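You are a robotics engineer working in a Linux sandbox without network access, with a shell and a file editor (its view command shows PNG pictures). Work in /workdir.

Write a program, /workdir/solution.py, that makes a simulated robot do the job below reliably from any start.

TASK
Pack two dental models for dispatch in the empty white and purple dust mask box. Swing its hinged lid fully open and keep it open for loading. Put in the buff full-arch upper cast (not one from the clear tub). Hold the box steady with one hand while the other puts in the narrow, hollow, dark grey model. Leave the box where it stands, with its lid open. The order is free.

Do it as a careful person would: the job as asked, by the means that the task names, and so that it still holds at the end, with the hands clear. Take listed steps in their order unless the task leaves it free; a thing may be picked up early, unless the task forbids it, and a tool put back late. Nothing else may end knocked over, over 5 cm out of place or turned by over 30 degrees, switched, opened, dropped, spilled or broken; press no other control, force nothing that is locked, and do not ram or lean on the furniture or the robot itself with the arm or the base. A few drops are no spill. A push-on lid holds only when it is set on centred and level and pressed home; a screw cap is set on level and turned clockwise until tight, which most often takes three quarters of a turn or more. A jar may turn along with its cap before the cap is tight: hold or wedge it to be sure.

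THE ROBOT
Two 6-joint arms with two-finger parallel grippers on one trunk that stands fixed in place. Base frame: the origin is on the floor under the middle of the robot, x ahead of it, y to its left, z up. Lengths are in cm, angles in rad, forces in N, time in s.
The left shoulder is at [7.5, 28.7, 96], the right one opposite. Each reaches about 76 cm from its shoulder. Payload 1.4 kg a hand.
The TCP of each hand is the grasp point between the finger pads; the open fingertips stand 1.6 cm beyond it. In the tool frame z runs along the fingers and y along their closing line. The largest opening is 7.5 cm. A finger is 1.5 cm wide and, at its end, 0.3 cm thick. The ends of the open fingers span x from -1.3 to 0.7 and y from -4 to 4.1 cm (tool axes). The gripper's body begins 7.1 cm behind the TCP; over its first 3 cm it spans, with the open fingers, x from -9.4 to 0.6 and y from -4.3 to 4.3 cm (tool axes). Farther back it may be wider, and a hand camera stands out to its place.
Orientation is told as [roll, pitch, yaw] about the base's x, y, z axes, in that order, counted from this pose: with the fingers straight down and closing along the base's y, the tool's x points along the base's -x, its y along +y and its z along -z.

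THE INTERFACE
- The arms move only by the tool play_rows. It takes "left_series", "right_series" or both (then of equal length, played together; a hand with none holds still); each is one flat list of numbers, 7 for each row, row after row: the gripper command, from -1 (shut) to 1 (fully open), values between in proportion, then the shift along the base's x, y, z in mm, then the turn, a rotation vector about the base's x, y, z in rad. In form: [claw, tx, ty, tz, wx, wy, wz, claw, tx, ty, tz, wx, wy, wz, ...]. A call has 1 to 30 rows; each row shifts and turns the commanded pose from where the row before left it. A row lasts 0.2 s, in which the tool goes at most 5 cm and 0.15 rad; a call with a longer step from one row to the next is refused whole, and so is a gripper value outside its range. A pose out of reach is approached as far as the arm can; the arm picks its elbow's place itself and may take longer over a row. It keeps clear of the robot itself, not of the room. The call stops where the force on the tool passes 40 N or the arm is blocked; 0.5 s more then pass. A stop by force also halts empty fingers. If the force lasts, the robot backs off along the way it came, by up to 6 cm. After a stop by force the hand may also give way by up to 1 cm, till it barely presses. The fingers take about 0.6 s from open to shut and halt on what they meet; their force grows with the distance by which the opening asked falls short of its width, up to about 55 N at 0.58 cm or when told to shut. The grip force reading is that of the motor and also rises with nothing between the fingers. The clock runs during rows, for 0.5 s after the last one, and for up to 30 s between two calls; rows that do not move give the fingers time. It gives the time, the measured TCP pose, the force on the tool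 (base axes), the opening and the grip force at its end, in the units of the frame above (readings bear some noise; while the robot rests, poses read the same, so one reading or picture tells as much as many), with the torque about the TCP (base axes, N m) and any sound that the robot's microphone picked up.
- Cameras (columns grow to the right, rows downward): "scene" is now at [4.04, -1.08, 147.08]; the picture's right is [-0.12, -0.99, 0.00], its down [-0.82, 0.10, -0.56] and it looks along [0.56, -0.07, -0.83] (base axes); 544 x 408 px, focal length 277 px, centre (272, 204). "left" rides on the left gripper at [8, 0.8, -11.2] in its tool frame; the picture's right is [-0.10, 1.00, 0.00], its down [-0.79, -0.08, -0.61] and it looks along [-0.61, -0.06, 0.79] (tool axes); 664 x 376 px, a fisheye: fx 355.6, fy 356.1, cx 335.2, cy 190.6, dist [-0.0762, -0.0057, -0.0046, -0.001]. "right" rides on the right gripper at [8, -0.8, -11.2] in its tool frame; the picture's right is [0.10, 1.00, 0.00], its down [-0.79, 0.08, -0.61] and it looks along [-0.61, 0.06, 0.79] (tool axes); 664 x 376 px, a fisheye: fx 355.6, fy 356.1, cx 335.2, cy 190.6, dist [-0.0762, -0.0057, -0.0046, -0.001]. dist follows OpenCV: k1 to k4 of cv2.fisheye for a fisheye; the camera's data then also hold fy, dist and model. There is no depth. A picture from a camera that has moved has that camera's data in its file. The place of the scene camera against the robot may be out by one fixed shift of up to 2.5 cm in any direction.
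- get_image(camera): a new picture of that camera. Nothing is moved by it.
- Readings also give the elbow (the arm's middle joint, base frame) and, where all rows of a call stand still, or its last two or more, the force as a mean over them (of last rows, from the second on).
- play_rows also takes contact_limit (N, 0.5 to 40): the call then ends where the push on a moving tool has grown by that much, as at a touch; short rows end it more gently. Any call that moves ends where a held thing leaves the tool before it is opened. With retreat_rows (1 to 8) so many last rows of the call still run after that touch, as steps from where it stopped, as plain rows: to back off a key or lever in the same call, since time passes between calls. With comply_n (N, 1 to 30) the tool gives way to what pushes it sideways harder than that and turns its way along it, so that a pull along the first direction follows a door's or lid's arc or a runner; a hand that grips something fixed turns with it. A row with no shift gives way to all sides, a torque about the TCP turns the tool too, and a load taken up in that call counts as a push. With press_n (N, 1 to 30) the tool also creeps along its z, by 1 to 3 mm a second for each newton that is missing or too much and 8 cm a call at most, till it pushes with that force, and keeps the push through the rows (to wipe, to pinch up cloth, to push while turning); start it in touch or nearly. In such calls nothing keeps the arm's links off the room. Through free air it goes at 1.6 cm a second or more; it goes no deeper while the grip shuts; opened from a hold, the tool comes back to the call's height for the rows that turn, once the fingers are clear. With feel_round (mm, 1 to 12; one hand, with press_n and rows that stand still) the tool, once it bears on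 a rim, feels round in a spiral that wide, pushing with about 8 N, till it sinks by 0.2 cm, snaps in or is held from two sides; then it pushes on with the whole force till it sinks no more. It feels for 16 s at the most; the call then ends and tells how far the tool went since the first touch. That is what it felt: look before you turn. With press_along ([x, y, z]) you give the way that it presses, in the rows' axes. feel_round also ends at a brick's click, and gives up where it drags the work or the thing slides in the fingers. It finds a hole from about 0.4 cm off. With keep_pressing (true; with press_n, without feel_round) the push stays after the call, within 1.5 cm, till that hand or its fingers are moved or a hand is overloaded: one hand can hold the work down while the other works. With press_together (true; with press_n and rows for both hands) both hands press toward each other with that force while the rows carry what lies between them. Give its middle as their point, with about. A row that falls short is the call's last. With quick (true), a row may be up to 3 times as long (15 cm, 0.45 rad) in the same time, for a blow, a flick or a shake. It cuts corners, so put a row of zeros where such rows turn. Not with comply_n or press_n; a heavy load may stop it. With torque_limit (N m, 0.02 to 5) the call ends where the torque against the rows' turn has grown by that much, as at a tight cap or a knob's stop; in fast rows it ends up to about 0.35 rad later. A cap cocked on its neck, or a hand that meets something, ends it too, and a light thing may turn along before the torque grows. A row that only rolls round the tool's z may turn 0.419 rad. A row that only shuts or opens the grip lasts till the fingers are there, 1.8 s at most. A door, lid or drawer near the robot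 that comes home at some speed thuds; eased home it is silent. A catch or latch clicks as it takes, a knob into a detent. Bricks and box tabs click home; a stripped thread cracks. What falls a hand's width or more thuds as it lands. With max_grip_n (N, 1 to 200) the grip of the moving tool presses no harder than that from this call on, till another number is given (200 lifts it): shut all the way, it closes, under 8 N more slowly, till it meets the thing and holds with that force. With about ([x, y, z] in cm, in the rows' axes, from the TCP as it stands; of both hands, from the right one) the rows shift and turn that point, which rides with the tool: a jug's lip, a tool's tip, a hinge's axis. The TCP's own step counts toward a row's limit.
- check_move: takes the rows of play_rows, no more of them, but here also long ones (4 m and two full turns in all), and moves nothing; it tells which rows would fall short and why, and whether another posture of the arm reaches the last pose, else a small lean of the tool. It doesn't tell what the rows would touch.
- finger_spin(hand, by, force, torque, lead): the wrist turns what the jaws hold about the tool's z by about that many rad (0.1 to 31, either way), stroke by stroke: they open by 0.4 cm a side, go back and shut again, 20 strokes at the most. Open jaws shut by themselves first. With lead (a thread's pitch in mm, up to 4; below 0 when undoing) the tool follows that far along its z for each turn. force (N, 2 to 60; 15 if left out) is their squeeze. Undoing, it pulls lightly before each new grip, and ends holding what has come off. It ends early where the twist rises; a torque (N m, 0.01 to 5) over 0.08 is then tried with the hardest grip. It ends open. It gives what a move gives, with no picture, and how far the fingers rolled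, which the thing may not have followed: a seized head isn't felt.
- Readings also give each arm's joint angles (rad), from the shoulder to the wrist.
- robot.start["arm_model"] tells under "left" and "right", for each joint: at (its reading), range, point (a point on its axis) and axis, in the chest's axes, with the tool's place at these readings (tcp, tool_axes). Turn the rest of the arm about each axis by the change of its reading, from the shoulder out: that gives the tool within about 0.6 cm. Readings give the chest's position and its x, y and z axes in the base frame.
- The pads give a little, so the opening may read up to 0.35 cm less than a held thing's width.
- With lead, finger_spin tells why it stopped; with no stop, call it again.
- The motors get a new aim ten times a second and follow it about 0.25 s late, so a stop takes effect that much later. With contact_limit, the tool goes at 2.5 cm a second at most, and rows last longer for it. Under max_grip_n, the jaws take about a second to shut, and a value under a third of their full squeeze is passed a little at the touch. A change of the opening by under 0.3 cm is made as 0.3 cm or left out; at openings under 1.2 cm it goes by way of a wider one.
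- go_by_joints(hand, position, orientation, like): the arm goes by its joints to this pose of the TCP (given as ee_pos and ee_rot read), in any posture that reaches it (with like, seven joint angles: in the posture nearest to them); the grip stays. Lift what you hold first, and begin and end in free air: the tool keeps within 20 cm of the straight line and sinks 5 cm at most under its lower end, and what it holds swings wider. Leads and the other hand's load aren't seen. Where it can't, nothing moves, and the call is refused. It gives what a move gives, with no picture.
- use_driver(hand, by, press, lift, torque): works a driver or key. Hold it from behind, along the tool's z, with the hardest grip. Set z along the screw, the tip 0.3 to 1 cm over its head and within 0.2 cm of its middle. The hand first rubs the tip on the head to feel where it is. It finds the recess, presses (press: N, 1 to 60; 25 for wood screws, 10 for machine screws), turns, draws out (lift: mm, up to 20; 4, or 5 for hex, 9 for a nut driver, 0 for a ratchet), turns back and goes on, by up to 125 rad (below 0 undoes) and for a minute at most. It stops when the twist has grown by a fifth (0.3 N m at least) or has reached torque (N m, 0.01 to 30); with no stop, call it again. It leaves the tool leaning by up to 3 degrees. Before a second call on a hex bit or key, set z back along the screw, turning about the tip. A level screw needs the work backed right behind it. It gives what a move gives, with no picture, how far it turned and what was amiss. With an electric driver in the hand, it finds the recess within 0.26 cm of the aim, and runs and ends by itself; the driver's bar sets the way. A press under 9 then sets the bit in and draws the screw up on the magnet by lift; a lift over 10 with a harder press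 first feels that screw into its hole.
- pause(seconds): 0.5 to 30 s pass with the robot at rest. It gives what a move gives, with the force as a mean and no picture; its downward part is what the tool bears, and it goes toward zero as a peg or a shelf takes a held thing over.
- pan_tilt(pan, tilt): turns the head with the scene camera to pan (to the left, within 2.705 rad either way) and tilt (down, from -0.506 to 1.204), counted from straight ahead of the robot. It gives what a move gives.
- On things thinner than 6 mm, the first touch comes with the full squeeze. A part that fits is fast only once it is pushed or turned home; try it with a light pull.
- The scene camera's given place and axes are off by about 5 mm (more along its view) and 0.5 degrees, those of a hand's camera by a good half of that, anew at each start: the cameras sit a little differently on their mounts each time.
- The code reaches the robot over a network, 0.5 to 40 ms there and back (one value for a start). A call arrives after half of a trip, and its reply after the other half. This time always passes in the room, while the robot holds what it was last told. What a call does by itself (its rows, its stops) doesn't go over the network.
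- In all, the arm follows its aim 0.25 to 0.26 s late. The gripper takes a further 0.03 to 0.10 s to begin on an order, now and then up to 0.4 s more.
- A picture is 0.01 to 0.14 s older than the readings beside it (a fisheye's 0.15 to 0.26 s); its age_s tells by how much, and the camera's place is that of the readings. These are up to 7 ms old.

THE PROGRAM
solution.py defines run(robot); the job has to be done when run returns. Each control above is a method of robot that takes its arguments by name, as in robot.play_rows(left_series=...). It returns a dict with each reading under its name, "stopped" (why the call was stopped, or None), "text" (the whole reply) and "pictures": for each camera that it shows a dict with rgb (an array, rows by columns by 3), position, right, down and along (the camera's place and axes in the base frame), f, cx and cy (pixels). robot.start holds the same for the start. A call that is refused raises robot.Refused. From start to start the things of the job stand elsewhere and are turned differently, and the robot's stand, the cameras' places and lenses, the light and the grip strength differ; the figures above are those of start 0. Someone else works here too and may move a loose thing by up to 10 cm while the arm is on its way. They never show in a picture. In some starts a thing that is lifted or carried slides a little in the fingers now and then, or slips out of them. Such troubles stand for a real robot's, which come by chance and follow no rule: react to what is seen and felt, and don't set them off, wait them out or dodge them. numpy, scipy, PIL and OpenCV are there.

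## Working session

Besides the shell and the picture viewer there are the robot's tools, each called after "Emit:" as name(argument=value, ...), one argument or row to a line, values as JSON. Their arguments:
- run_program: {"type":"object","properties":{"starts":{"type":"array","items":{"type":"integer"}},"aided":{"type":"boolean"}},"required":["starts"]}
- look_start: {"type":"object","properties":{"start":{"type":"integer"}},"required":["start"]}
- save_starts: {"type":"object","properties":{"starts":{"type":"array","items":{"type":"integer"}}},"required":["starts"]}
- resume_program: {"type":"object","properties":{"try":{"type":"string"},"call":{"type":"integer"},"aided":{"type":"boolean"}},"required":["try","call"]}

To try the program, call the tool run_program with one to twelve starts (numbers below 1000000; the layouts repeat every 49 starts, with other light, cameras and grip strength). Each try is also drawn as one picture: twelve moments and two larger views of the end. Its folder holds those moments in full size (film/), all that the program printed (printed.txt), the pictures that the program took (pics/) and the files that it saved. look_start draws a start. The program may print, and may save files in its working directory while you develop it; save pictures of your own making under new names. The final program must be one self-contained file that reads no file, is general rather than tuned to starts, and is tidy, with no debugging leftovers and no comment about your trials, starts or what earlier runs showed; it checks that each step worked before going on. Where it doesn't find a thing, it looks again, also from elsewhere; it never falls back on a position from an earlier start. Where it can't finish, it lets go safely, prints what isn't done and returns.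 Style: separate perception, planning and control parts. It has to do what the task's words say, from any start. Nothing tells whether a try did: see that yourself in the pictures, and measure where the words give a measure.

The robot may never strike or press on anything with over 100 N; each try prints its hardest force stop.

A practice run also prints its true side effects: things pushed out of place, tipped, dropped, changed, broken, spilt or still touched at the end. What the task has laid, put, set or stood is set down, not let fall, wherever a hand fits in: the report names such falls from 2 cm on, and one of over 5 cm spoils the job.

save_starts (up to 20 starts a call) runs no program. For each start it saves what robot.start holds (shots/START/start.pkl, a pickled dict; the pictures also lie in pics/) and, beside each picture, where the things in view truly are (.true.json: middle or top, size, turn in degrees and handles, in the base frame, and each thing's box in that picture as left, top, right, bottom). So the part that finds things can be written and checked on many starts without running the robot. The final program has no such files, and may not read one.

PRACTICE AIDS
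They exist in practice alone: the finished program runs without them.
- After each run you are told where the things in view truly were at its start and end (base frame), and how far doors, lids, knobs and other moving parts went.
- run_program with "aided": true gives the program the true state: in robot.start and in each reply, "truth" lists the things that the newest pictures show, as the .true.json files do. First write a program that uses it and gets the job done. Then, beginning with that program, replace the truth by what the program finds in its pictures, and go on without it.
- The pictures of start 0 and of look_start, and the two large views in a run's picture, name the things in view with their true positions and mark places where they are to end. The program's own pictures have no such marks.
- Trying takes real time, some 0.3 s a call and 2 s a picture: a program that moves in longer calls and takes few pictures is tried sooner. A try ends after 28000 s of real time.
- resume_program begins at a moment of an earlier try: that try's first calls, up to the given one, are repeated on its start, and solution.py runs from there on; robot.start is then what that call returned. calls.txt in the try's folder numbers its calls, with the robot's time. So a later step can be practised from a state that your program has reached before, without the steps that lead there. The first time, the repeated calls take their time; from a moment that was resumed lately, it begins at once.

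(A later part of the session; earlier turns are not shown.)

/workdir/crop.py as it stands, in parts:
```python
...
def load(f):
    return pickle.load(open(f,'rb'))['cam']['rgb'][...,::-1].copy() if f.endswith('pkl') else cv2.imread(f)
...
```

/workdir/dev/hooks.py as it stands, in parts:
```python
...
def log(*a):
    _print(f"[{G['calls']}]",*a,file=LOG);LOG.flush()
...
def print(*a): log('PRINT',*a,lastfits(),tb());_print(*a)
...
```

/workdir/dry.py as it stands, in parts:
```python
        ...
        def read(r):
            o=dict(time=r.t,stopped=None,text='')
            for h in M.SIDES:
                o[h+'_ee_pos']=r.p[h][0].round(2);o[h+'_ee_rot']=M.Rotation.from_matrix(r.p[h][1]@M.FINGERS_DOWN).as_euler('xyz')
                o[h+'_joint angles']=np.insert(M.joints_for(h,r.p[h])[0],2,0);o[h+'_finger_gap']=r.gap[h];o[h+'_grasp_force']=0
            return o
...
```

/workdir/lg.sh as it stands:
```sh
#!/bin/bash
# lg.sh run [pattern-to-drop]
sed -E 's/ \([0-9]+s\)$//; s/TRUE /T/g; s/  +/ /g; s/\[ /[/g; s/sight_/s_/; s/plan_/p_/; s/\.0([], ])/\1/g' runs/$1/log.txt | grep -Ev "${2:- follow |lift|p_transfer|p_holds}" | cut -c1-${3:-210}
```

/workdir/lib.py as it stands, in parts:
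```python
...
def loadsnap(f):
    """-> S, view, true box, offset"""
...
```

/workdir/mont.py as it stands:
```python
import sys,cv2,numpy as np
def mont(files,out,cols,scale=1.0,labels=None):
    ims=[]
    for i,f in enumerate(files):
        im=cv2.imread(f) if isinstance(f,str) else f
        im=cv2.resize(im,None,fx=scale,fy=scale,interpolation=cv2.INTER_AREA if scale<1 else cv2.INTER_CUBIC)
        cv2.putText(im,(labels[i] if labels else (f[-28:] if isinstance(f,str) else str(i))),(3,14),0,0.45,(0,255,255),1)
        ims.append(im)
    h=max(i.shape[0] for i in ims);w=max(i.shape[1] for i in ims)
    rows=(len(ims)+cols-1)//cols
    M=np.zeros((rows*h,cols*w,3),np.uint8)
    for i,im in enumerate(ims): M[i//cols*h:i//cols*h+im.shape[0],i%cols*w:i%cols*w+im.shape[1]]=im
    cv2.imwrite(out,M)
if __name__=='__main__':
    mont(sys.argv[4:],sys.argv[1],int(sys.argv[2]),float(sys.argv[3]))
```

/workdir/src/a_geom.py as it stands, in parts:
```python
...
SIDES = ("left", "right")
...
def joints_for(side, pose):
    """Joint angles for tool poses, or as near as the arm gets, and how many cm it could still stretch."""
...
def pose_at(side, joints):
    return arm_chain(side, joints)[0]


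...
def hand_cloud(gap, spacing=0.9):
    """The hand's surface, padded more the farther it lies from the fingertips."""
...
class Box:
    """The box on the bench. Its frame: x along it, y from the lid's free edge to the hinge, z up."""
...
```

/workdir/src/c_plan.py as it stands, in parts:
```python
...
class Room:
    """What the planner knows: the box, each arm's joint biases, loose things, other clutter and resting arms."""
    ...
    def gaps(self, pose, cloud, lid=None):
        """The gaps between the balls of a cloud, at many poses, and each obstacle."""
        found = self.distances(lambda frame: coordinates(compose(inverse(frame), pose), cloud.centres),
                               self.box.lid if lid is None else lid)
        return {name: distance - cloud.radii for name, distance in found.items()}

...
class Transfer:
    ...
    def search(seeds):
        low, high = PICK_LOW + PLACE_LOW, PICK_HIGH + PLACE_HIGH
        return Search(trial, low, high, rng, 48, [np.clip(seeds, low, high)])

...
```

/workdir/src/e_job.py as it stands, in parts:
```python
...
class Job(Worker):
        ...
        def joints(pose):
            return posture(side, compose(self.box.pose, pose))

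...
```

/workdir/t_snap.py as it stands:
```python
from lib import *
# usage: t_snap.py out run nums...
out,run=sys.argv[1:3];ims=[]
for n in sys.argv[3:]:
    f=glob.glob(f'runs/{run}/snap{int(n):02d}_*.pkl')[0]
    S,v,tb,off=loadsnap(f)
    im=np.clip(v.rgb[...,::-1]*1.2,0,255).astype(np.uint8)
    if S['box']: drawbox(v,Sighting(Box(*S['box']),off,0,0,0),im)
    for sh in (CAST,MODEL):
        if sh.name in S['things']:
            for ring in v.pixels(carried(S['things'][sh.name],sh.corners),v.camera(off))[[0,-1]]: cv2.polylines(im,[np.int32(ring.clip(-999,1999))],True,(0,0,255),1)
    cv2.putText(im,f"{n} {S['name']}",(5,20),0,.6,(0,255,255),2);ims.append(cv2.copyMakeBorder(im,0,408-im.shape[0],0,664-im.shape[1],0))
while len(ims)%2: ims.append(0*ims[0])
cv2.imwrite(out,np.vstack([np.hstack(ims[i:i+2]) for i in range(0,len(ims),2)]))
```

```bash
cd /workdir && ./lg.sh 030_start71 ' follow |p_transfer|p_holds|shots|descend' 150 | head -24; echo; ./lg.sh 030_start49 'p_holds|shots|lift' 200 | sed -n '/survey #[0-9]* box [-0-9. ]* lid 110/,$p' | grep -v "p_path l cost" | cut -c1-190 | head -90
```

```text
[14] calibrate box 64.2 7.4 159 lid 0 T[64.1, 7.5] 160 t0 lid -0 L[-0. -0.1 0.2 -0.2 0.1 -0.7] R[-1.4 1. -0.2 1. -1.6 4.8] H[0.39 -0.1 -0.58] <452 1.0
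[14] p_crack 0.00 ang 41 [5.1 -4.6] b16 [5.8 4.6] b13
[17] s_box #5 l box 64.2 7.4 159 lid 0 T[64.1, 7.5] 160 t0 lid -0 [0.1 -0.2 0.3 -0.6 -0.4 -1. ] d[0.03 -0.29 0.05] <269 0.87 l0>
[20] s_box #6 r box 64.2 7.4 159 lid 0 T[64.1, 7.5] 160 t0 lid -0 [-1.6 0.6 -0.3 1.2 -2.7 4.8] d[0.12 0.13 0.23] <123 0.79 l0>
[30] bear_on l -1.2 [0.29 0.81 -0.09] r -1.5 [0.21 -0.7 0.16]
[31] lift T[64.6, 8] 162 t0 lid 42 77.4 [61.15, 11.9, 86.5] [57.63, 4.15, 80.61]
[32] lift T[64.5, 7.8] 163 t0 lid 43 77.4 [61.92, 13.92, 86.61] [55.91, 1.67, 80.38]
[36] survey #7 box 64.7 7.7 162 lid 45 T[64.5, 7.8] 163 t0 lid 43 <262 0.84 l48> <243 0.86 l45> b[49.8 -12.5 75.3] 132 up1 d[48.4 27.7 75.3] 178 up1 |
[36] p_stroke l 0.00 ->119
[38] lid_angle 43
[39] s_box #9 l box 64.7 7.7 162 lid 43 T[64.5, 7.8] 163 t0 lid 43 [0.1 -0.1 0.3 -0.8 -0.1 -0.8] d[0.07 -0.1 -0.06] <85 0.71 l42> <84 0.68 l43>
[46] survey #10 box 64.6 7.7 163 lid 106 T[64.5, 7.8] 163 t0 lid 110 <217 0.83 l106> <201 0.80 l107> b[50. -12.5 75.3] 132 up1 d[48.5 27.5 75.3] 177 u
[46] p_stroke l 0.00 ->119
[49] lid_angle 109
[50] s_box #12 l box 64.6 7.7 163 lid 110 T[64.5, 7.8] 163 t0 lid 110 [0.1 -0.1 0.2 -0.6 -0.3 -0.4] d[-0.03 -0.08 0.04] <286 0.87 l105> <279 0.84 l92>
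[58] survey #13 box 64.6 7.7 163 lid 106 T[64.5, 7.8] 163 t0 lid 110 <217 0.83 l106> <201 0.80 l107> b[50. -12.5 75.3] 131 up1 d[48.5 27.4 75.3] 175 u
[58] p_stroke l 0.00 ->119
[60] lid_angle 110
[61] s_box #15 l box 64.6 7.7 163 lid 110 T[64.5, 7.8] 163 t0 lid 110 [0.1 -0.2 0.2 -0.6 -0.1 -0.3] d[-0.03 -0.07 0.06] <224 0.83 l110> <222 0.82 l110
[69] survey #16 box 64.6 7.7 163 lid 106 T[64.5, 7.8] 163 t0 lid 110 <216 0.83 l106> <199 0.80 l107> b[50.2 -12.4 75.3] 137 up1 d[48.5 27.7 75.3] 175 
[69] p_stroke l 0.00 ->119
[71] lid_angle 110
[72] s_box #18 l box 64.6 7.7 163 lid 110 T[64.5, 7.8] 163 t0 lid 110 [-0. -0.2 0.2 -0.6 0.1 -0.3] d[0.04 0.12 0.03] <229 0.79 l110> <227 0.78 l110>
[80] survey #19 box 64.6 7.7 163 lid 106 T[64.5, 7.8] 163 t0 lid 110 <215 0.82 l106> <200 0.80 l107> b[50. -12.2 75.3] 125 up1 d[48.5 27.5 75.3] 174 u

[47] survey #10 box 63.2 -4.8 154 lid 110 T[63.3, -5.1] 154 t0 lid 110 <227 0.88 l103> <217 0.80 l102> b[55.7 -20.6 75.3] 143 up1 d[64. 18.8 75.3] 160 up1 | T[55.6, -20.5, 75.4] 138 t0 T[64.
[47] p_transfer l dark model 1.92 fall 1.8 at [2.5 0.3 3.3] -93 up1.0
[47] p_transfer l dark model 43.83 fall 5.8 at [5.1 1.1 7.2] -32 up-0.0
[47] p_transfer l dark model 13.52 fall 4.1 at [-3.1 -2.2 5.5] 48 up0.0
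[47] p_transfer l dark model 17.38 fall 4.9 at [-1.9 0.6 6.4] 112 up0.9
[47] p_transfer l dark model 12.33 fall 4 at [2.1 -2.1 5.4] 37 up0.3
[47] p_transfer r dark model 32.54 fall 2.2 at [4. -0. 3.6] 5 up0.8
[47] p_roles dark model l 13.5 pinch 0.0
[47] p_transfer r buff cast 6.17 fall 3.8 at [3.9 0.4 5.2] -60 up0.9
[47] p_transfer l buff cast 15.69 fall 2.6 at [-0. 0.6 4.1] -16 up1.0
[47] p_roles buff cast r 6.2 
[50] s_thing #11 r True [55.9 -20.4 75.3] 141 up1 T[55.6, -20.5, 75.4] 138 t0
[50] p_transfer r buff cast 6.06 fall 3.8 at [3.9 0.4 5.2] -63 up0.9
[52] s_closely #12 r True [55.8 -20.7 75.2] 139 up1 T[55.6, -20.5, 75.4] 138 t0
[57] descend r [-0.1 -0.1 -0.1] [-0. 0.1 0. ] [0.3 0. 0.2] [0. 0. 0.1] [0.1 -0. 0.1]
[60] set_gap r gap 5.43 F 34.2
[62] NOTE ['stopped in row 6 (right hand): the held thing left the tool; the commanded pose is now the measured one'] stopped in row 6 (right hand): the held thing left the tool; the command
[62] PRINT Setback: stopped in row 6 (right hand): the held thing left the tool; the commanded pose is now the measured one T[63.3, -5.1] 154 t0 lid 110.0
[64] set_gap r gap 0 F 0.1
[67] survey #17 box 63.2 -4.8 154 lid 103 T[63.3, -5.1] 154 t0 lid 110 <222 0.87 l103> <206 0.85 l105> d[63.9 18.6 75.3] 156 up1 b[54.1 -19.9 76. ] 161 up-0.5 | T[55.3, -20.5, 75.4] 138 t0 T
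[67] p_stroke l 0.00 ->119
[69] lid_angle 108
[70] s_box #19 l box 63.2 -4.8 154 lid 110 T[63.3, -5.1] 154 t0 lid 110 [0.3 -3.3 4.9 -4.6 0.2 -2.6] d[-0.13 -0.03 0.08] <189 0.80 l108> <186 0.79 l110>
[71] p_stroke l 0.00 ->119
[73] lid_angle 109
[74] s_box #21 l box 63.2 -4.8 154 lid 110 T[63.3, -5.1] 154 t0 lid 110 [0.1 -3.4 5. -4.8 0.3 -2.7] d[0.02 0.15 0.09] <193 0.77 l109> <192 0.77 l109>
[82] survey #22 box 63.2 -4.8 154 lid 103 T[63.3, -5.1] 154 t0 lid 110 <226 0.89 l103> <222 0.84 l102> d[63.9 18.6 75.3] 158 up1 b[55.4 -20.6 75.3] 143 up1 | T[55.3, -20.5, 75.4] 138 t0 T[64
[82] p_stroke l 0.00 ->119
[84] lid_angle 110
[85] s_box #24 l box 63.2 -4.8 154 lid 110 T[63.3, -5.1] 154 t0 lid 110 [0.6 -3.5 4.9 -4.7 0.5 -2.3] d[-0.15 -0.21 0.18] <250 0.83 l110> <247 0.82 l110>
[86] p_stroke l 0.00 ->119
[88] lid_angle 110
[89] s_box #26 l box 63.2 -4.8 154 lid 110 T[63.3, -5.1] 154 t0 lid 110 [0.3 -3.5 5. -4.7 0.4 -2.6] d[-0. 0.04 0.14] <213 0.82 l110> <212 0.81 l110>
[97] survey #27 box 63.2 -4.8 154 lid 110 T[63.3, -5.1] 154 t0 lid 110 <226 0.88 l103> <222 0.81 l101> d[63.9 18.6 75.3] 155 up1 b[54.1 -19.9 76. ] 159 up-0.5 | T[55.3, -20.5, 75.4] 138 t0 T
[97] p_transfer l dark model 1.58 fall 1.9 at [2.8 0.3 3.3] -91 up1.0
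[97] p_transfer l dark model 58.87 fall 4.7 at [5.3 1.5 6.2] -66 up0.0
[97] p_transfer l dark model 13.15 fall 4.1 at [-2.7 -2.2 5.5] 48 up0.0
[97] p_transfer l dark model 8.00 fall 3.8 at [1. -2.1 5.2] 31 up0.3
[97] p_transfer l dark model 13.44 fall 4.1 at [-1.2 -0.1 5.5] 109 up0.9
[97] p_transfer r dark model 27.96 fall 2.1 at [4. -0.1 3.5] 5 up0.8
[97] p_roles dark model l 13 press 5.0
[97] p_transfer r buff cast 6.86 fall 3.8 at [-0.2 1.3 5.2] -30 up-0.6
[97] p_transfer l buff cast 4.73 fall 1.9 at [-2.5 -2.1 3.3] -5 up-0.0
[97] p_roles buff cast l 4.7 
[101] s_thing #28 l True [56.1 -20.9 75.3] 137 up1 T[55.3, -20.5, 75.4] 138 t0
[101] p_transfer l buff cast 24.96 fall 2.9 at [-2.5 0.5 4.3] -18 up0.9
[103] s_closely #29 l True [56.5 -20.9 75.9] 136 up1 T[55.3, -20.5, 75.4] 138 t0
[108] follow l [0.32 -0.47 1.1 ]
[109] follow l [0.2 -0.33 1. ]
[109] descend l [0.1 0. 0.2] [0. -0. 0.1] [-0. -0. 0.1] [-0.2 0.2 0.3] [-0.3 0.2 1.1] [-0.5 0.3 1. ]
[110] follow l [0.24 -0.39 1.44]
[112] set_gap l gap 1.15 F 32.0
[113] PRINT Setback: the fingers did not shut well on the buff cast T[63.3, -5.1] 154 t0 lid 110.0
[115] follow l [-0.4 0.59 -1.42]
[118] survey #32 box 63.3 -4.8 154 lid 110 T[63.4, -5.1] 154 t0 lid 110 <231 0.90 l103> <226 0.82 l102> d[63.9 18.7 75.3] 155 up1 b[57.9 -20.5 75.3] 149 up1 | T[58, -20.5, 75.4] 144 t0 T[64.
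[118] p_transfer l dark model 1.61 fall 2 at [2. 0.9 3.4] -99 up1.0
[118] p_transfer l dark model 47.90 fall 5.4 at [2.3 0.3 6.8] -25 up0.0
[118] p_transfer l dark model 13.34 fall 4.1 at [-2.7 -2.1 5.5] 49 up0.0
[118] p_transfer l dark model 21.33 fall 4.3 at [0.1 0.1 5.7] 115 up0.9
[118] p_transfer l dark model 27.77 fall 5.1 at [1.2 -1.9 6.5] 39 up0.3
[118] p_transfer r dark model 28.60 fall 2.2 at [4. -0.1 3.6] 4 up0.8
[118] p_roles dark model l 13.4 pinch 0.0
[118] p_transfer r buff cast 5.09 fall 3.8 at [2.6 0.7 5.2] -47 up0.9
[118] p_transfer l buff cast 30.92 fall 3.8 at [2.5 0.1 5.2] -6 up1.0
[118] p_roles buff cast r 5.1 
[121] s_thing #33 r True [58.2 -20.6 75.3] 152 up1 T[58, -20.5, 75.4] 144 t0
[121] p_transfer r buff cast 5.01 fall 3.8 at [2.6 0.7 5.2] -47 up0.9
[123] s_closely #34 r True [58.2 -20.5 75.1] 149 up1 T[58, -20.5, 75.4] 144 t0
[128] descend r [-0. -0. -0.1] [0.1 0. 0.2] [-0.2 0.1 -0.2] [0.1 -0. 0. ] [0.2 0.1 0.2]
[131] set_gap r gap 5.57 F 34.7
[135] s_box #37 r box 63.3 -4.8 154 lid 110 T[63.4, -5.1] 154 t0 lid 110 [0.4 1.1 -1.6 1.3 1.2 -0.7] d[-0.07 0.14 0.11] <273 0.77 l112>
[141] descend r [0.1 0. 0.4] [0. 0. -0.] [0. -0. 0.1] [-0.1 0.1 -0.2] [0. -0.1 0.2] [-0.1 0. -0.2]
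[145] set_gap r gap 0 F 0.0
[147] s_in_box #40 r True [60.6 -4.3 75.4] 107 up0.9 T[61, -4.7, 75.8] 95 t0 T[63.4, -5.1] 154 t0 lid 110 <234 0.77 l111>
[149] s_in_box #41 r True [60.8 -4.6 75.3] 95 up1 T[61, -4.7, 75.8] 95 t0 T[63.4, -5.1] 154 t0 lid 110 <188 0.82 l111>
[151] survey #42 box 63.3 -4.8 154 lid 110 T[63.4, -5.1] 154 t0 lid 110 <204 0.82 l104> <205 0.77 l102> d[63.8 18.3 75.3] 152 up1 b[60.8 -4.6 75.3] 95 up1 | T[61, -4.7, 75.8] 95 t0 T[64.1, 1
[151] p_transfer l dark model 2.35 fall 2.4 at [-3.9 -0.6 3.8] 40 up0.1
[151] p_transfer l dark model 11.78 fall 3.9 at [-2.8 -2.2 5.3] 49 up0.1
[151] p_transfer l dark model 47.86 fall 4.7 at [3.7 0.4 6.1] 148 up0.2
[151] p_transfer l dark model 5.09 fall 3.3 at [-2.4 -2. 4.7] 37 up0.2
[151] p_transfer l dark model 14.55 fall 4.1 at [-1.6 0.2 5.5] 108 up0.9
[151] p_transfer r dark model 24.86 fall 2.9 at [-0.2 -1.1 4.3] -94 up0.9
[151] p_roles dark model l 10.1 press 5.0
[153] s_thing #43 l True [64.3 18.8 75.3] 159 up1 T[64.1, 18.3, 75.4] 158 t0
[153] p_transfer l dark model 5.67 fall 3.3 at [-2.4 -2. 4.8] 37 up0.2
[156] s_closely #44 l True [64.7 18.7 75.5] 159 up1 T[64.1, 18.3, 75.4] 158 t0
[161] descend l [-0.1 0.1 -0.3] [0.3 -0.1 0.3] [-0.2 0.1 -0.1] [0.2 -0.1 0.2] [0.2 -0.2 0.7]
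[162] follow l [0.14 -0.2 1.19]
[164] set_gap l gap 3.08 F 15.9
[168] s_box #47 r box 63.3 -4.8 154 lid 110 T[63.4, -5.1] 154 t0 lid 110 [0.5 1.1 -1.3 1.4 1.2 -0.7] d[-0.16 0.09 -0.11] <80 0.92 l110>
```

View /workdir/runs/030_start49/film.png

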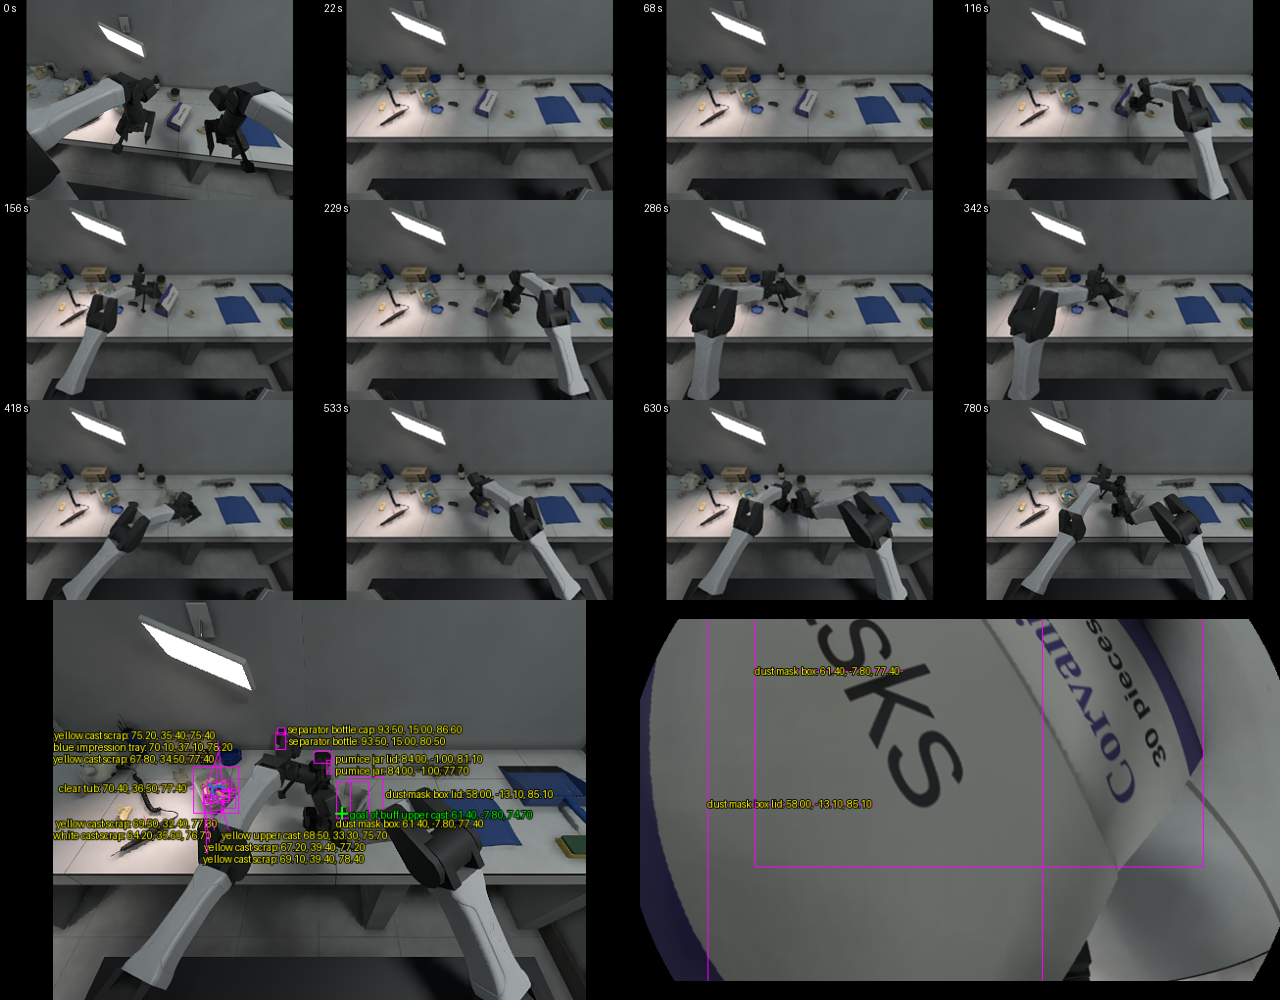

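```bash
cd /workdir && ./lg.sh 030_start49 'shots|lift' 220 | sed -n '/^\[151\] p_holds/p;/^\[168\]/,$p' | head -24; echo == 108; ./lg.sh 030_start108 'shots|lift|p_holds' 200 | grep -B9 -A2 PRINT; echo == 109;  ./lg.sh 030_start109 'shots|lift|p_holds' 200 | grep -B7 -A0 PRINT;  echo == 68;  ./lg.sh 030_start68 'shots|lift|p_holds' 200 | grep -B7 -A0 "PRINT.*way"
```

```text
[151] p_holds pinch 0 [9. 2.] pinch 0.3 [4. -5.] press 5 [7. -0.]
[151] p_holds pinch 0 [1. -5.] press 5 [9. -2.] press 5.1 [8. -3.]
[168] s_box #47 r box 63.3 -4.8 154 lid 110 T[63.4, -5.1] 154 t0 lid 110 [0.5 1.1 -1.3 1.4 1.2 -0.7] d[-0.16 0.09 -0.11] <80 0.92 l110>
[171] descend r [-0. 0.1 0.2] [-0. 0.1 0.1] [0.1 0. 0. ]
[176] bear_on r -0.9 [0.28 0.01 0.66]
[176] steady T[63.4, -5.1] 154 t0 lid 110.0
[178] PRINT Setback: an arm fell short of its aim T[61.4, -7.8] 147 t0 lid 110.0
[180] set_gap l gap 2.88 F 16.0
[181] p_path l cost 28.4
[181] PRINT Setback: no clear way for the left arm T[61.4, -7.8] 147 t0 lid 110.0
[183] set_gap l gap 2.88 F 15.6
[184] p_path l cost 28.4
[184] PRINT Setback: no clear way for the left arm T[61.4, -7.8] 147 t0 lid 110.0
[186] set_gap l gap 2.88 F 15.8
[187] p_path l cost 28.4
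[187] PRINT Setback: no clear way for the left arm T[61.4, -7.8] 147 t0 lid 110.0
[189] set_gap l gap 2.88 F 15.8
[190] p_path l cost 28.4
[190] PRINT Setback: no clear way for the left arm T[61.4, -7.8] 147 t0 lid 110.0
[192] set_gap l gap 2.88 F 15.8
[193] p_path l cost 28.4
[193] PRINT Setback: no clear way for the left arm T[61.4, -7.8] 147 t0 lid 110.0
[195] set_gap l gap 2.88 F 15.1
[196] p_path l cost 28.4
== 108
[49] s_closely #12 l True [48.8 -6.7 75.3] 2 up1 T[49.3, -6.6, 75.4] -1 t0
[54] descend l [-0.1 -0. 0.2] [-0. 0. -0.1] [0.1 0. -0. ] [-0.1 0. 0. ] [0. 0.1 -0. ]
[57] set_gap l gap 5.25 F 34.4
[62] s_box #15 l box 67.9 1 97 lid 110 T[68.1, 1] 97 t0 lid 110 [-0. 0.5 -0.6 1.2 1.1 -0.2] d[0.07 0.28 0.12] <193 0.77 l111>
[67] follow l [0.38 -0.17 0.95]
[68] follow l [0.57 -0.02 1.53]
[69] follow l [0.55 -0.1 1.31]
[69] descend l [0. 0.2 0. ] [-0.2 -0.1 -0. ] [0. -0. -0.1] [0.1 0. 0. ] [0.4 -0.2 0.9] [0.6 -0. 1.5] [0.6 -0.1 1.3]
[70] NOTE ['left hand out of reach, approached as far as the arm can: row 1 (row 1: the arm is stretched; short by 0 cm and 0.07 rad)'] None
[71] PRINT Setback: an arm fell short of its aim T[68.1, 1.6] 97 t0 lid 110.0
[72] follow l [0.27 0.38 1.17]
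[73] survey #16 box 67.9 1.6 98 lid 110 T[68.1, 1.6] 97 t0 lid 110 <237 0.90 l111> <235 0.90 l110> d[48.5 11.2 75.3] 140 up1 | T[68.5, 2.8, 75.8] 23 t0 T[48.8, 11.3, 75.4] 138 t0
== 109
[69] s_closely #17 r True [45.8 -14.3 75.2] 115 up1 T[46.1, -14.1, 75.4] 113 t0
[74] descend r [0.1 0. 0. ] [0.1 0. 0.2] [-0. -0.1 0.1] [0. -0. -0.1] [0. 0. -0.1]
[77] set_gap r gap 5.62 F 34.5
[81] s_box #20 r box 66.2 8.7 77 lid 110 T[66.9, 8.2] 77 t0 lid 109.9 [0.7 0.7 -1.3 1.8 1.5 2. ] d[-0.04 0.04 0.05] <196 0.78 l110>
[84] follow r [0.83 0.02 1.82]
[85] follow r [0.93 0.09 1.8 ]
[85] descend r [0.1 -0.1 -0.1] [0.4 -0.2 0.8] [0.8 0. 1.8] [0.9 0.1 1.8]
[85] PRINT Setback: something is in the way of the right hand T[67.2, 10.1] 79 t0 lid 110.0
== 68
[55] s_closely #14 r True [43.9 -31.4 75.4] -155 up1 T[43.6, -31.3, 75.4] -155 t0
[60] descend r [0.1 0.1 0.3] [0.1 -0.1 0.1] [0.1 -0. 0.2] [-0.2 0. -0.2] [-0. 0.1 -0.1]
[63] set_gap r gap 5.46 F 34.8
[67] s_box #17 r box 63.5 -4.5 127 lid 110 T[63.3, -4.5] 127 t0 lid 110 [-0.6 0.3 0.2 -0.7 -1.5 -2.3] d[0.08 -0.3 -0.2 ] <159 0.74 l109>
[73] follow r [0.6 0.33 1.51]
[74] follow r [0.66 0.42 1.42]
[74] descend r [-0.2 0.1 0.3] [-0.1 -0.3 -0.9] [-0.1 -0.1 -0.1] [0.1 0.1 0.5] [0.3 0.2 0.9] [0.6 0.3 1.5] [0.7 0.4 1.4]
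[74] PRINT Setback: something is in the way of the right hand T[63.3, -4.5] 127 t0 lid 110.0
```

```bash
cd /workdir && cat > t_hit.py <<'E'
from lib import *
import re
# t_hit.py run call0 call1 : model gaps along the logged joints (true box from the log)
run,c0,c1=sys.argv[1],int(sys.argv[2]),int(sys.argv[3])
L=open(f'runs/{run}/log.txt').read()
n=[int(m[2]) for m in re.finditer(r'\[(\d+)\] sight_box #(\d+)',L) if int(m[1])<=c0][-1]
S,v,tb,off=loadsnap(glob.glob(f'runs/{run}/snap{n:02d}_*')[0]);S2=loadsnap(glob.glob(f'runs/{run}/snap{n+1:02d}_*')[0])[0]
B={}
for h in SIDES:
    m=[m for m in re.finditer(r'\[(\d+)\] sight_box #\d+ '+h[0]+r' .*lid \S+ \[(.*?)\]',L) if int(m[1])<=c0];B[h]=np.radians([float(x) for x in m[-1][2].split()])
print('est',np.array(S['box']),'true',tb)
room=Room(Box(*S['box']),B,{})
for c,h,q0,aim,q1,hd,_,k in pickle.load(open(f'runs/{run}/joints.pkl','rb')):
    if c0<=c<=c1:
        p=pose_at(h,(q1+B[h])[None]);cl=hand_cloud(float(sys.argv[4]) if sys.argv[4:] else 5.5,.6);g=room.gaps(p,cl)
        pa=pose_at(h,aim);pr=pose_at(h,q1)
        print(c,h[0],k,'q',q1,'dq',aim-q1,'sp',round(float(joints_for(h,pa)[1]),2),'dp',(pr[0]-pa[0]).round(1),' '.join(f"{a} {g[a].min():.1f}@{cl.centres[g[a].argmin()].round(1)}" for a in('walls','lid')))
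E
python t_hit.py 030_start49 175 181 3; python t_hit.py 030_start109 81 85; python t_hit.py 030_start68 67 74;python t_hit.py 030_start108 62 71; sed -n '177,180p' runs/030_start49/calls.txt | cut -c1-200
```

```text
est [63.27 -4.77  2.68  1.92] true Box(x=63.4, y=-5.1, yaw=np.float64(2.6878070480712677), lid=np.float64(1.9198621771937625))
175 r 2 q [ 0.59  0.84  1.74 -0.39  1.64 -1.13] dq [-0.    0.02 -0.    0.01 -0.    0.  ] sp 13.82 dp [0.4 0.2 1.2] walls -0.1@[ 0.6  2.2 -2.5] lid 0.6@[ 0.7 -1.5 -9.4]
176 r 2 q [ 0.59  0.84  1.74 -0.4   1.64 -1.13] dq [-0.    0.02 -0.    0.01 -0.    0.  ] sp 13.82 dp [0.5 0.2 1.5] walls -0.1@[ 0.6  2.2 -2.5] lid 0.6@[ 0.7 -1.5 -9.4]
177 l 7 q [ 0.36  1.39  0.34  1.25  1.79 -1.77] dq [-0.   -0.01 -0.01  0.   -0.    0.  ] sp 0.05 dp [-0.4  0.1 -0.9] walls 5.4@[-9.6  2.2 -5.5] lid 13.3@[-9.6  4.2 -5.5]
178 l 21 q [ 0.35  1.5   0.14  0.77  0.74 -0.77] dq [0. 0. 0. 0. 0. 0.] sp 0.07 dp [0. 0. 0.] walls 5.0@[0.3 1.8 1.6] lid 6.0@[-1.1 -1.8  1.6]
180 l 5 q [ 0.35  1.5   0.14  0.77  0.74 -0.77] dq [0. 0. 0. 0. 0. 0.] sp 0.07 dp [-0. -0.  0.] walls 5.0@[0.3 1.8 1.6] lid 5.9@[-1.1 -1.8  1.6]
est [66.21  8.7   1.34  1.92] true Box(x=66.9, y=8.2, yaw=np.float64(1.3439035240356338), lid=np.float64(1.9181168479417683))
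82 r 3 q [0.33 1.27 0.67 0.31 1.12 0.49] dq [ 0.    0.    0.01 -0.01 -0.01 -0.  ] sp 1.23 dp [ 0.3 -0.3  0.5] walls 0.1@[ 0.3 -3.1  1.6] lid 4.2@[ 0.8  5.4 -5.5]
83 r 3 q [0.34 1.27 0.68 0.28 1.13 0.49] dq [0.01 0.02 0.01 0.   0.   0.  ] sp 1.26 dp [ 0.7 -0.2  1.8] walls 0.2@[ 0.3 -3.2  1.1] lid 4.0@[ 0.7  4.4 -7.2]
84 r 5 q [0.35 1.29 0.66 0.24 1.14 0.51] dq [0.01 0.03 0.   0.02 0.01 0.  ] sp 1.14 dp [ 0.9 -0.1  2.5] walls 0.5@[ 0.4 -3.5 -0.1] lid 3.3@[ 0.7  4.4 -9.4]
85 r 4 q [0.35 1.3  0.65 0.24 1.14 0.51] dq [ 0.01  0.02  0.02  0.03  0.01 -0.01] sp 1.19 dp [1.3 0.1 3. ] walls 0.5@[-1.1 -3.1  1.6] lid 3.3@[ 0.7  4.4 -9.4]
est [63.49 -4.49  2.22  1.92] true Box(x=63.3, y=-4.5, yaw=np.float64(2.2165681500327987), lid=np.float64(1.9198621771937625))
68 r 3 q [0.69 1.23 0.53 0.79 2.17 0.06] dq [ 0.   -0.   -0.   -0.01  0.01  0.01] sp 0.53 dp [-0.2 -0.1 -0.3] walls 2.2@[0.3 3.1 1.6] lid 2.8@[ 0.8 -4.8 -5.5]
69 r 4 q [0.68 1.25 0.56 0.74 2.18 0.05] dq [-0.   -0.    0.01 -0.    0.   -0.  ] sp 0.7 dp [-0.   0.1  0. ] walls 0.7@[0.4 3.4 0.5] lid 1.5@[ 0.7 -2.4 -9.4]
70 r 3 q [0.66 1.25 0.6  0.69 2.17 0.04] dq [-0.   -0.01  0.   -0.01 -0.   -0.  ] sp 0.87 dp [-0.3 -0.1 -0.7] walls 0.5@[ 0.4  3.5 -0.1] lid 1.2@[ 0.7 -3.4 -9.4]
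71 r 4 q [0.65 1.26 0.63 0.63 2.17 0.02] dq [-0.    0.02  0.    0.   -0.01 -0.  ] sp 1.0 dp [0.2 0.3 1.4] walls 0.3@[ 0.5  3.7 -1.3] lid 0.9@[ 0.7 -4.4 -9.4]
72 r 4 q [0.64 1.27 0.65 0.58 2.15 0.01] dq [-0.    0.03 -0.    0.01 -0.01 -0.  ] sp 1.07 dp [0.4 0.4 1.8] walls 0.1@[ 0.6  4.1 -2.5] lid 0.5@[  2.   0. -13.]
73 r 4 q [0.63 1.27 0.66 0.54 2.15 0.  ] dq [-0.    0.04 -0.01  0.02 -0.01 -0.  ] sp 1.09 dp [0.7 0.6 2.4] walls 0.1@[ 0.6  4.4 -3.1] lid -0.1@[  2.   0. -13.]
74 r 4 q [0.63 1.29 0.63 0.56 2.15 0.01] dq [-0.    0.02  0.02  0.01 -0.01  0.  ] sp 1.04 dp [0.7 0.6 2.1] walls 0.0@[ 0.6  4.4 -3.1] lid -0.0@[  2.   0. -13.]
est [67.94  1.    1.69  1.92] true Box(x=68.1, y=1.0, yaw=np.float64(1.6929693744344996), lid=np.float64(1.9198621771937625))
63 l 3 q [0.21 1.16 0.77 0.43 1.1  0.43] dq [ 0.    0.01 -0.   -0.01  0.    0.01] sp 1.79 dp [0.  0.3 0.7] walls 1.7@[0.3 3.1 1.6] lid 2.7@[ 0.7 -2.4 -7.2]
64 l 3 q [0.23 1.17 0.77 0.41 1.11 0.44] dq [ 0.    0.02 -0.02 -0.    0.    0.  ] sp 1.67 dp [-0.2  0.1  0.6] walls 1.4@[0.4 3.4 0.5] lid 2.0@[ 0.7 -2.4 -7.2]
65 l 4 q [0.24 1.23 0.72 0.39 1.12 0.45] dq [ 0.    0.01  0.   -0.    0.    0.01] sp 1.46 dp [0.1 0.1 0.6] walls 0.7@[ 0.5  3.7 -1.3] lid 1.3@[ 0.7 -2.4 -9.4]
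66 l 4 q [0.26 1.28 0.67 0.39 1.13 0.46] dq [ 0.    0.01  0.   -0.01  0.    0.  ] sp 1.21 dp [0.1 0.2 0.7] walls -0.0@[ 0.6  4.1 -2.5] lid 0.9@[ 0.7 -4.4 -9.4]
67 l 4 q [0.27 1.31 0.63 0.36 1.13 0.48] dq [ 0.    0.03 -0.01  0.01  0.01 -0.  ] sp 0.92 dp [ 0.4 -0.   1.6] walls -0.1@[ 0.7  4.6 -3.7] lid 0.6@[  2.   0. -13.]
68 l 4 q [0.28 1.35 0.56 0.38 1.14 0.49] dq [0.01 0.03 0.   0.01 0.01 0.  ] sp 0.68 dp [0.8 0.1 2.3] walls -0.2@[ 0.7  4.9 -4.3] lid 0.1@[  2.   0. -13.]
69 l 4 q [0.28 1.35 0.58 0.36 1.14 0.49] dq [ 0.    0.04 -0.01  0.03  0.01 -0.01] sp 0.73 dp [ 0.9 -0.1  2.5] walls -0.1@[ 0.7  4.9 -4.3] lid 0.1@[  2.   0. -13.]
70 l 2 q [0.28 1.33 0.59 0.34 1.13 0.49] dq [ 0.01  0.04 -0.01  0.04  0.01 -0.01] sp 0.75 dp [ 1.  -0.1  2.6] walls 0.2@[ 0.7  4.9 -4.3] lid 0.0@[  2.   0. -13.]
71 l 10 q [0.2  1.06 0.99 0.21 1.07 0.45] dq [0. 0. 0. 0. 0. 0.] sp 3.58 dp [0. 0. 0.] walls 2.5@[0.3 3.1 1.6] lid 2.7@[ 0.7 -2.4 -7.2]
177 641.0 s play_rows
178 646.9 s play_rows
179 646.9 s get_image
180 648.5 s play_rows
```

```bash
cd /workdir && python t_snap.py v/b.png 030_start49 45 46 47 48; python t_snap.py v/c.png 030_start109 20 21; grep -E "calibrate|survey|sight_box|lid_angle" runs/030_start109/log.txt | cut -c1-170 | head -14
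```

```text
[14] calibrate box 66.6 9.1 82 lid 0 TRUE [67.0, 8.6] 81.0 t0 lid -0.0 L[ 0.8 -0.8  1.3 -0.8  2.7  3.8] R[ 0.1  0.8 -0.6  0.7  0.9  0.7] H[ 1.2  -0.04 -0.35] <468 0.99 l-
[17] sight_box #5 l box 66.6 9.1 82 lid 0 TRUE [67.0, 8.6] 81.0 t0 lid -0.0 [-0.5 -0.8  2.1 -1.3  1.2  2.6] d[-0.14  1.08 -0.38] <63 0.83 l-4> (3s)
[20] sight_box #6 r box 66.6 9.1 82 lid 0 TRUE [67.0, 8.6] 81.0 t0 lid -0.0 [ 0.7  0.8 -1.   1.2  0.7  1.2] d[-0.23  0.73  0.14] <181 0.93 l-0> (4s)
[36] survey #7 box 67.2 8.6 81 lid 48 TRUE [67.7, 8.1] 82.0 t0 lid 41.0 <268 0.91 l28> <264 0.91 l41> b[ 45.6 -13.8  75.3] 111 up1.0 d[48.3 23.3 75.3] 170 up1.0 | TRUE [4
[39] lid_angle 40 (10s)
[40] sight_box #9 r box 67.2 8.6 81 lid 40 TRUE [67.7, 8.1] 82.0 t0 lid 41.0 [ 0.7  0.7 -1.   1.4  1.5  2.4] d[0.07 0.24 0.03] <295 0.98 l40> <296 0.97 l41> (8s)
[45] lid_angle 41 (15s)
[46] sight_box #11 r box 67.2 8.6 81 lid 40 TRUE [67.7, 8.1] 82.0 t0 lid 41.0 [ 0.8  0.7 -1.   1.4  1.7  2.3] d[ 0.03  0.16 -0.04] <317 0.98 l41> <315 0.98 l40> (10s)
[54] survey #12 box 66.4 8.7 77 lid 106 TRUE [66.9, 8.2] 77.0 t0 lid 105.4 <290 0.91 l106> <287 0.87 l104> b[ 45.6 -14.   75.3] 122 up1.0 d[48.4 23.3 75.3] 172 up1.0 | TR
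[56] lid_angle 103 (21s)
[57] sight_box #14 l box 66.4 8.7 77 lid 104 TRUE [66.9, 8.2] 77.0 t0 lid 105.4 [ 0.3 -1.4  1.9 -0.9  1.1  2.7] d[-0.27 -0.27  0.32] <299 0.93 l103> <297 0.92 l103> (13s)
[64] survey #15 box 66.2 8.7 77 lid 110 TRUE [66.9, 8.2] 77.0 t0 lid 109.9 <293 0.89 l108> <283 0.89 l109> b[ 45.4 -13.8  75.3] 107 up1.0 d[48.3 23.5 75.3] 172 up1.0 | TR
[81] sight_box #20 r box 66.2 8.7 77 lid 110 TRUE [66.9, 8.2] 77.0 t0 lid 109.9 [ 0.7  0.7 -1.3  1.8  1.5  2. ] d[-0.04  0.04  0.05] <196 0.78 l110> (4s)
[96] survey #23 box 66.6 10.5 79 lid 110 TRUE [67.2, 10.1] 79.0 t0 lid 110.0 <295 0.89 l108> <291 0.88 l109> d[48.4 23.3 75.3] 172 up1.0 b[ 45.5 -13.8  75.3] 112 up1.0 | 
```

View /workdir/v/b.png

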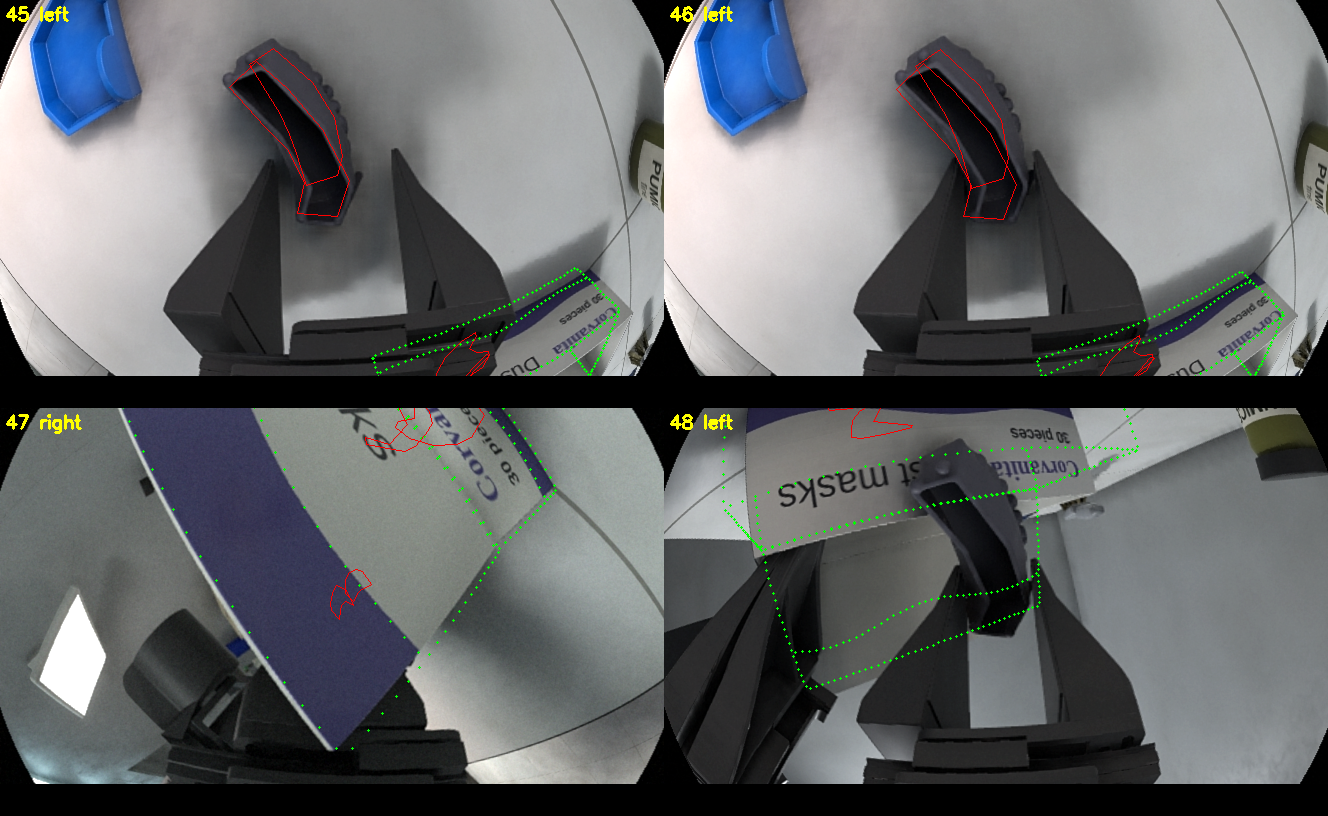

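View /workdir/v/c.png

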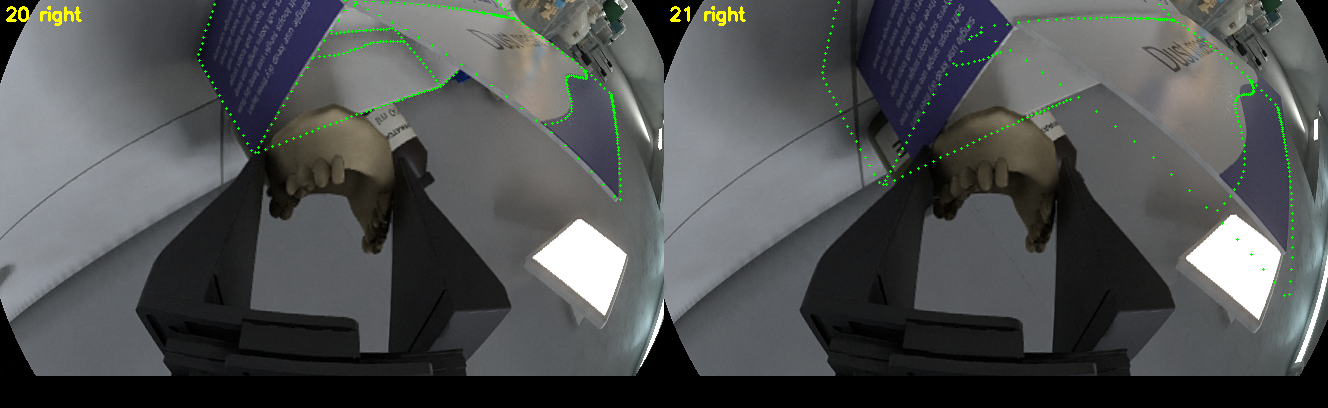

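```bash
cd /workdir && ls runs/030_start108 | grep -v snap; grep -il "fell\|let fall" runs/*/printed.txt runs/*/*.json 2>/dev/null | head; cat > t_fall.py <<'E'
import glob,re,pickle
for f in sorted(glob.glob('runs/02[59]*/log.txt')+glob.glob('runs/03*/log.txt')):
    L=open(f).read().split('\n');out=[];fall=None
    for l in L:
        m=re.search(r'plan_transfer (\w) (\w+) \w+ (\S+) fall (\S+)',l)
        if m: last=m
        if 'descend' in l and l.count('[')>=7 and 'sight_closely' not in prev:
            z=l.split('[')[-1].strip('] ').split()[2];out.append(f"{last[2][0]}{last[1]} c{float(last[3]):.1f} f{last[4]}+{z}")
        if 'sight' in l: prev=l
    h=re.findall(r'plan_roles dark model \w \S+ (\w+ \S+)',' '.join(L))
    print(f[6:8],'L%2d'%(int(f.split('start')[1].split('/')[0])%49),' | '.join(out),h[-1] if h else '')
E
python t_fall.py | sort -k2 | awk '{print}' | cut -c1-110
```

```text
calls.txt
film
film.png
joints.pkl
log.txt
pics
printed.txt
solution.py
runs/029_start61/printed.txt
runs/030_start108/printed.txt
runs/030_start49/printed.txt
30 L 0 br c5.0 f3.8+-0.2 press 5.0
29 L 1 br c1.6 f1.8+0.1 | dl c1.3 f2.1+0.1 pinch 0.0
30 L10 bl c13.6 f3.7+1.3 | dl c3.2 f2.6+0.4 press 5.1
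29 L10 bl c5.7 f3.8+-0.3 | dl c2.6 f2.9+0.2 pinch 1.6
30 L11 bl c11.7 f4.4+0.5 | dl c3.6 f2.9+-0.1 press 5.0
25 L12 br c3.0 f2.9+-0.4 press 7.4
30 L12 br c3.4 f3.3+0. | dr c4.3 f2.8+0. press 6.8
29 L12 br c3.5 f3.2+-0. | dl c7.6 f3.8+-0.4 press 5.0
25 L13 br c1.0 f1.3+-0.1 | dl c1.9 f2.4+0.3 pinch 0.1
29 L13 br c1.1 f1.4+-0.2 | dl c1.8 f2.3+0.9 pinch 0.3
29 L14 br c2.0 f2.1+-0.1 | dl c2.9 f3.1+0.1 pinch 0.7
25 L14 br c4.6 f3.5+0.9 | dl c2.8 f2.6+0.5 pinch 1.2
25 L15 bl c2.4 f2.8+-0.1 | dl c0.4 f1.2+0.6 pinch 2.6
25 L16 br c1.6 f1.6+0.3 | dl c0.9 f1.6+-0. pinch 0.1
25 L18 bl c1.2 f1.6+0.7 | dl c0.4 f1.2+0.2 pinch 0.0
30 L19 br c15.6 f3.5+1.4 | br c6.5 f3.8+0.1 | dr c14.7 f3.7+0.1 press 5.0
25 L20 br c0.5 f1.2+-0. | dl c0.4 f1.2+0.3 pinch 0.0
25 L21 br c2.2 f1.8+0.1 | dl c0.9 f1.8+-0.3 pinch 0.1
30 L22  
25 L23 br c0.5 f1.2+0.1 | dl c0.6 f1.0+0.1 pinch 0.1
30 L24 br c6.1 f3.8+0.3 | dl c12.3 f4.3+0.3 pinch 0.1
25 L25 br c0.5 f1.2+0.1 | dl c0.4 f1.2+0.1 pinch 0.0
25 L26 br c1.8 f2.3+-0.2 | dl c3.1 f2.6+-0.1 pinch 0.2
25 L27 bl c0.7 f1.2+0.1 | dr c0.6 f1.3+0.2 pinch 0.1
29 L28 bl c1.1 f1.7+-0.2 | dl c0.5 f0.9+0. pinch 0.1
29 L29 br c0.7 f1.2+-0.1 | dl c0.7 f1.1+-0.1 pinch 0.1
29 L30 bl c0.6 f1.3+0.3 | dl c0.5 f0.8+-0.1 pinch 0.1
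29 L31 br c1.6 f1.9+-0.1 | dl c1.1 f2.0+0.1 pinch 0.1
29 L32 br c1.7 f2.4+-0. | dl c0.5 f1.2+-0. pinch 0.2
29 L33 bl c2.8 f2.7+-0. | dl c1.4 f2.0+0.1 pinch 1.2
29 L34 br c2.8 f2.6+-0. | dl c1.9 f2.4+0.1 press 5.2
30 L35 br c0.7 f1.2+0.1 | dl c1.2 f2.0+0.2 pinch 0.0
30 L36 br c6.3 f3.6+-0.4 | dr c2.9 f2.5+0.7 pinch 2.9
30 L37 br c2.3 f2.8+0.2 | dl c0.6 f1.4+0.1 pinch 0.2
30 L38 bl c3.5 f3.2+0.1 | dl c2.4 f2.5+0.3 press 5.1
30 L39 br c0.4 f1.1+-0.1 | dl c1.0 f1.8+-0.1 pinch 0.0
```

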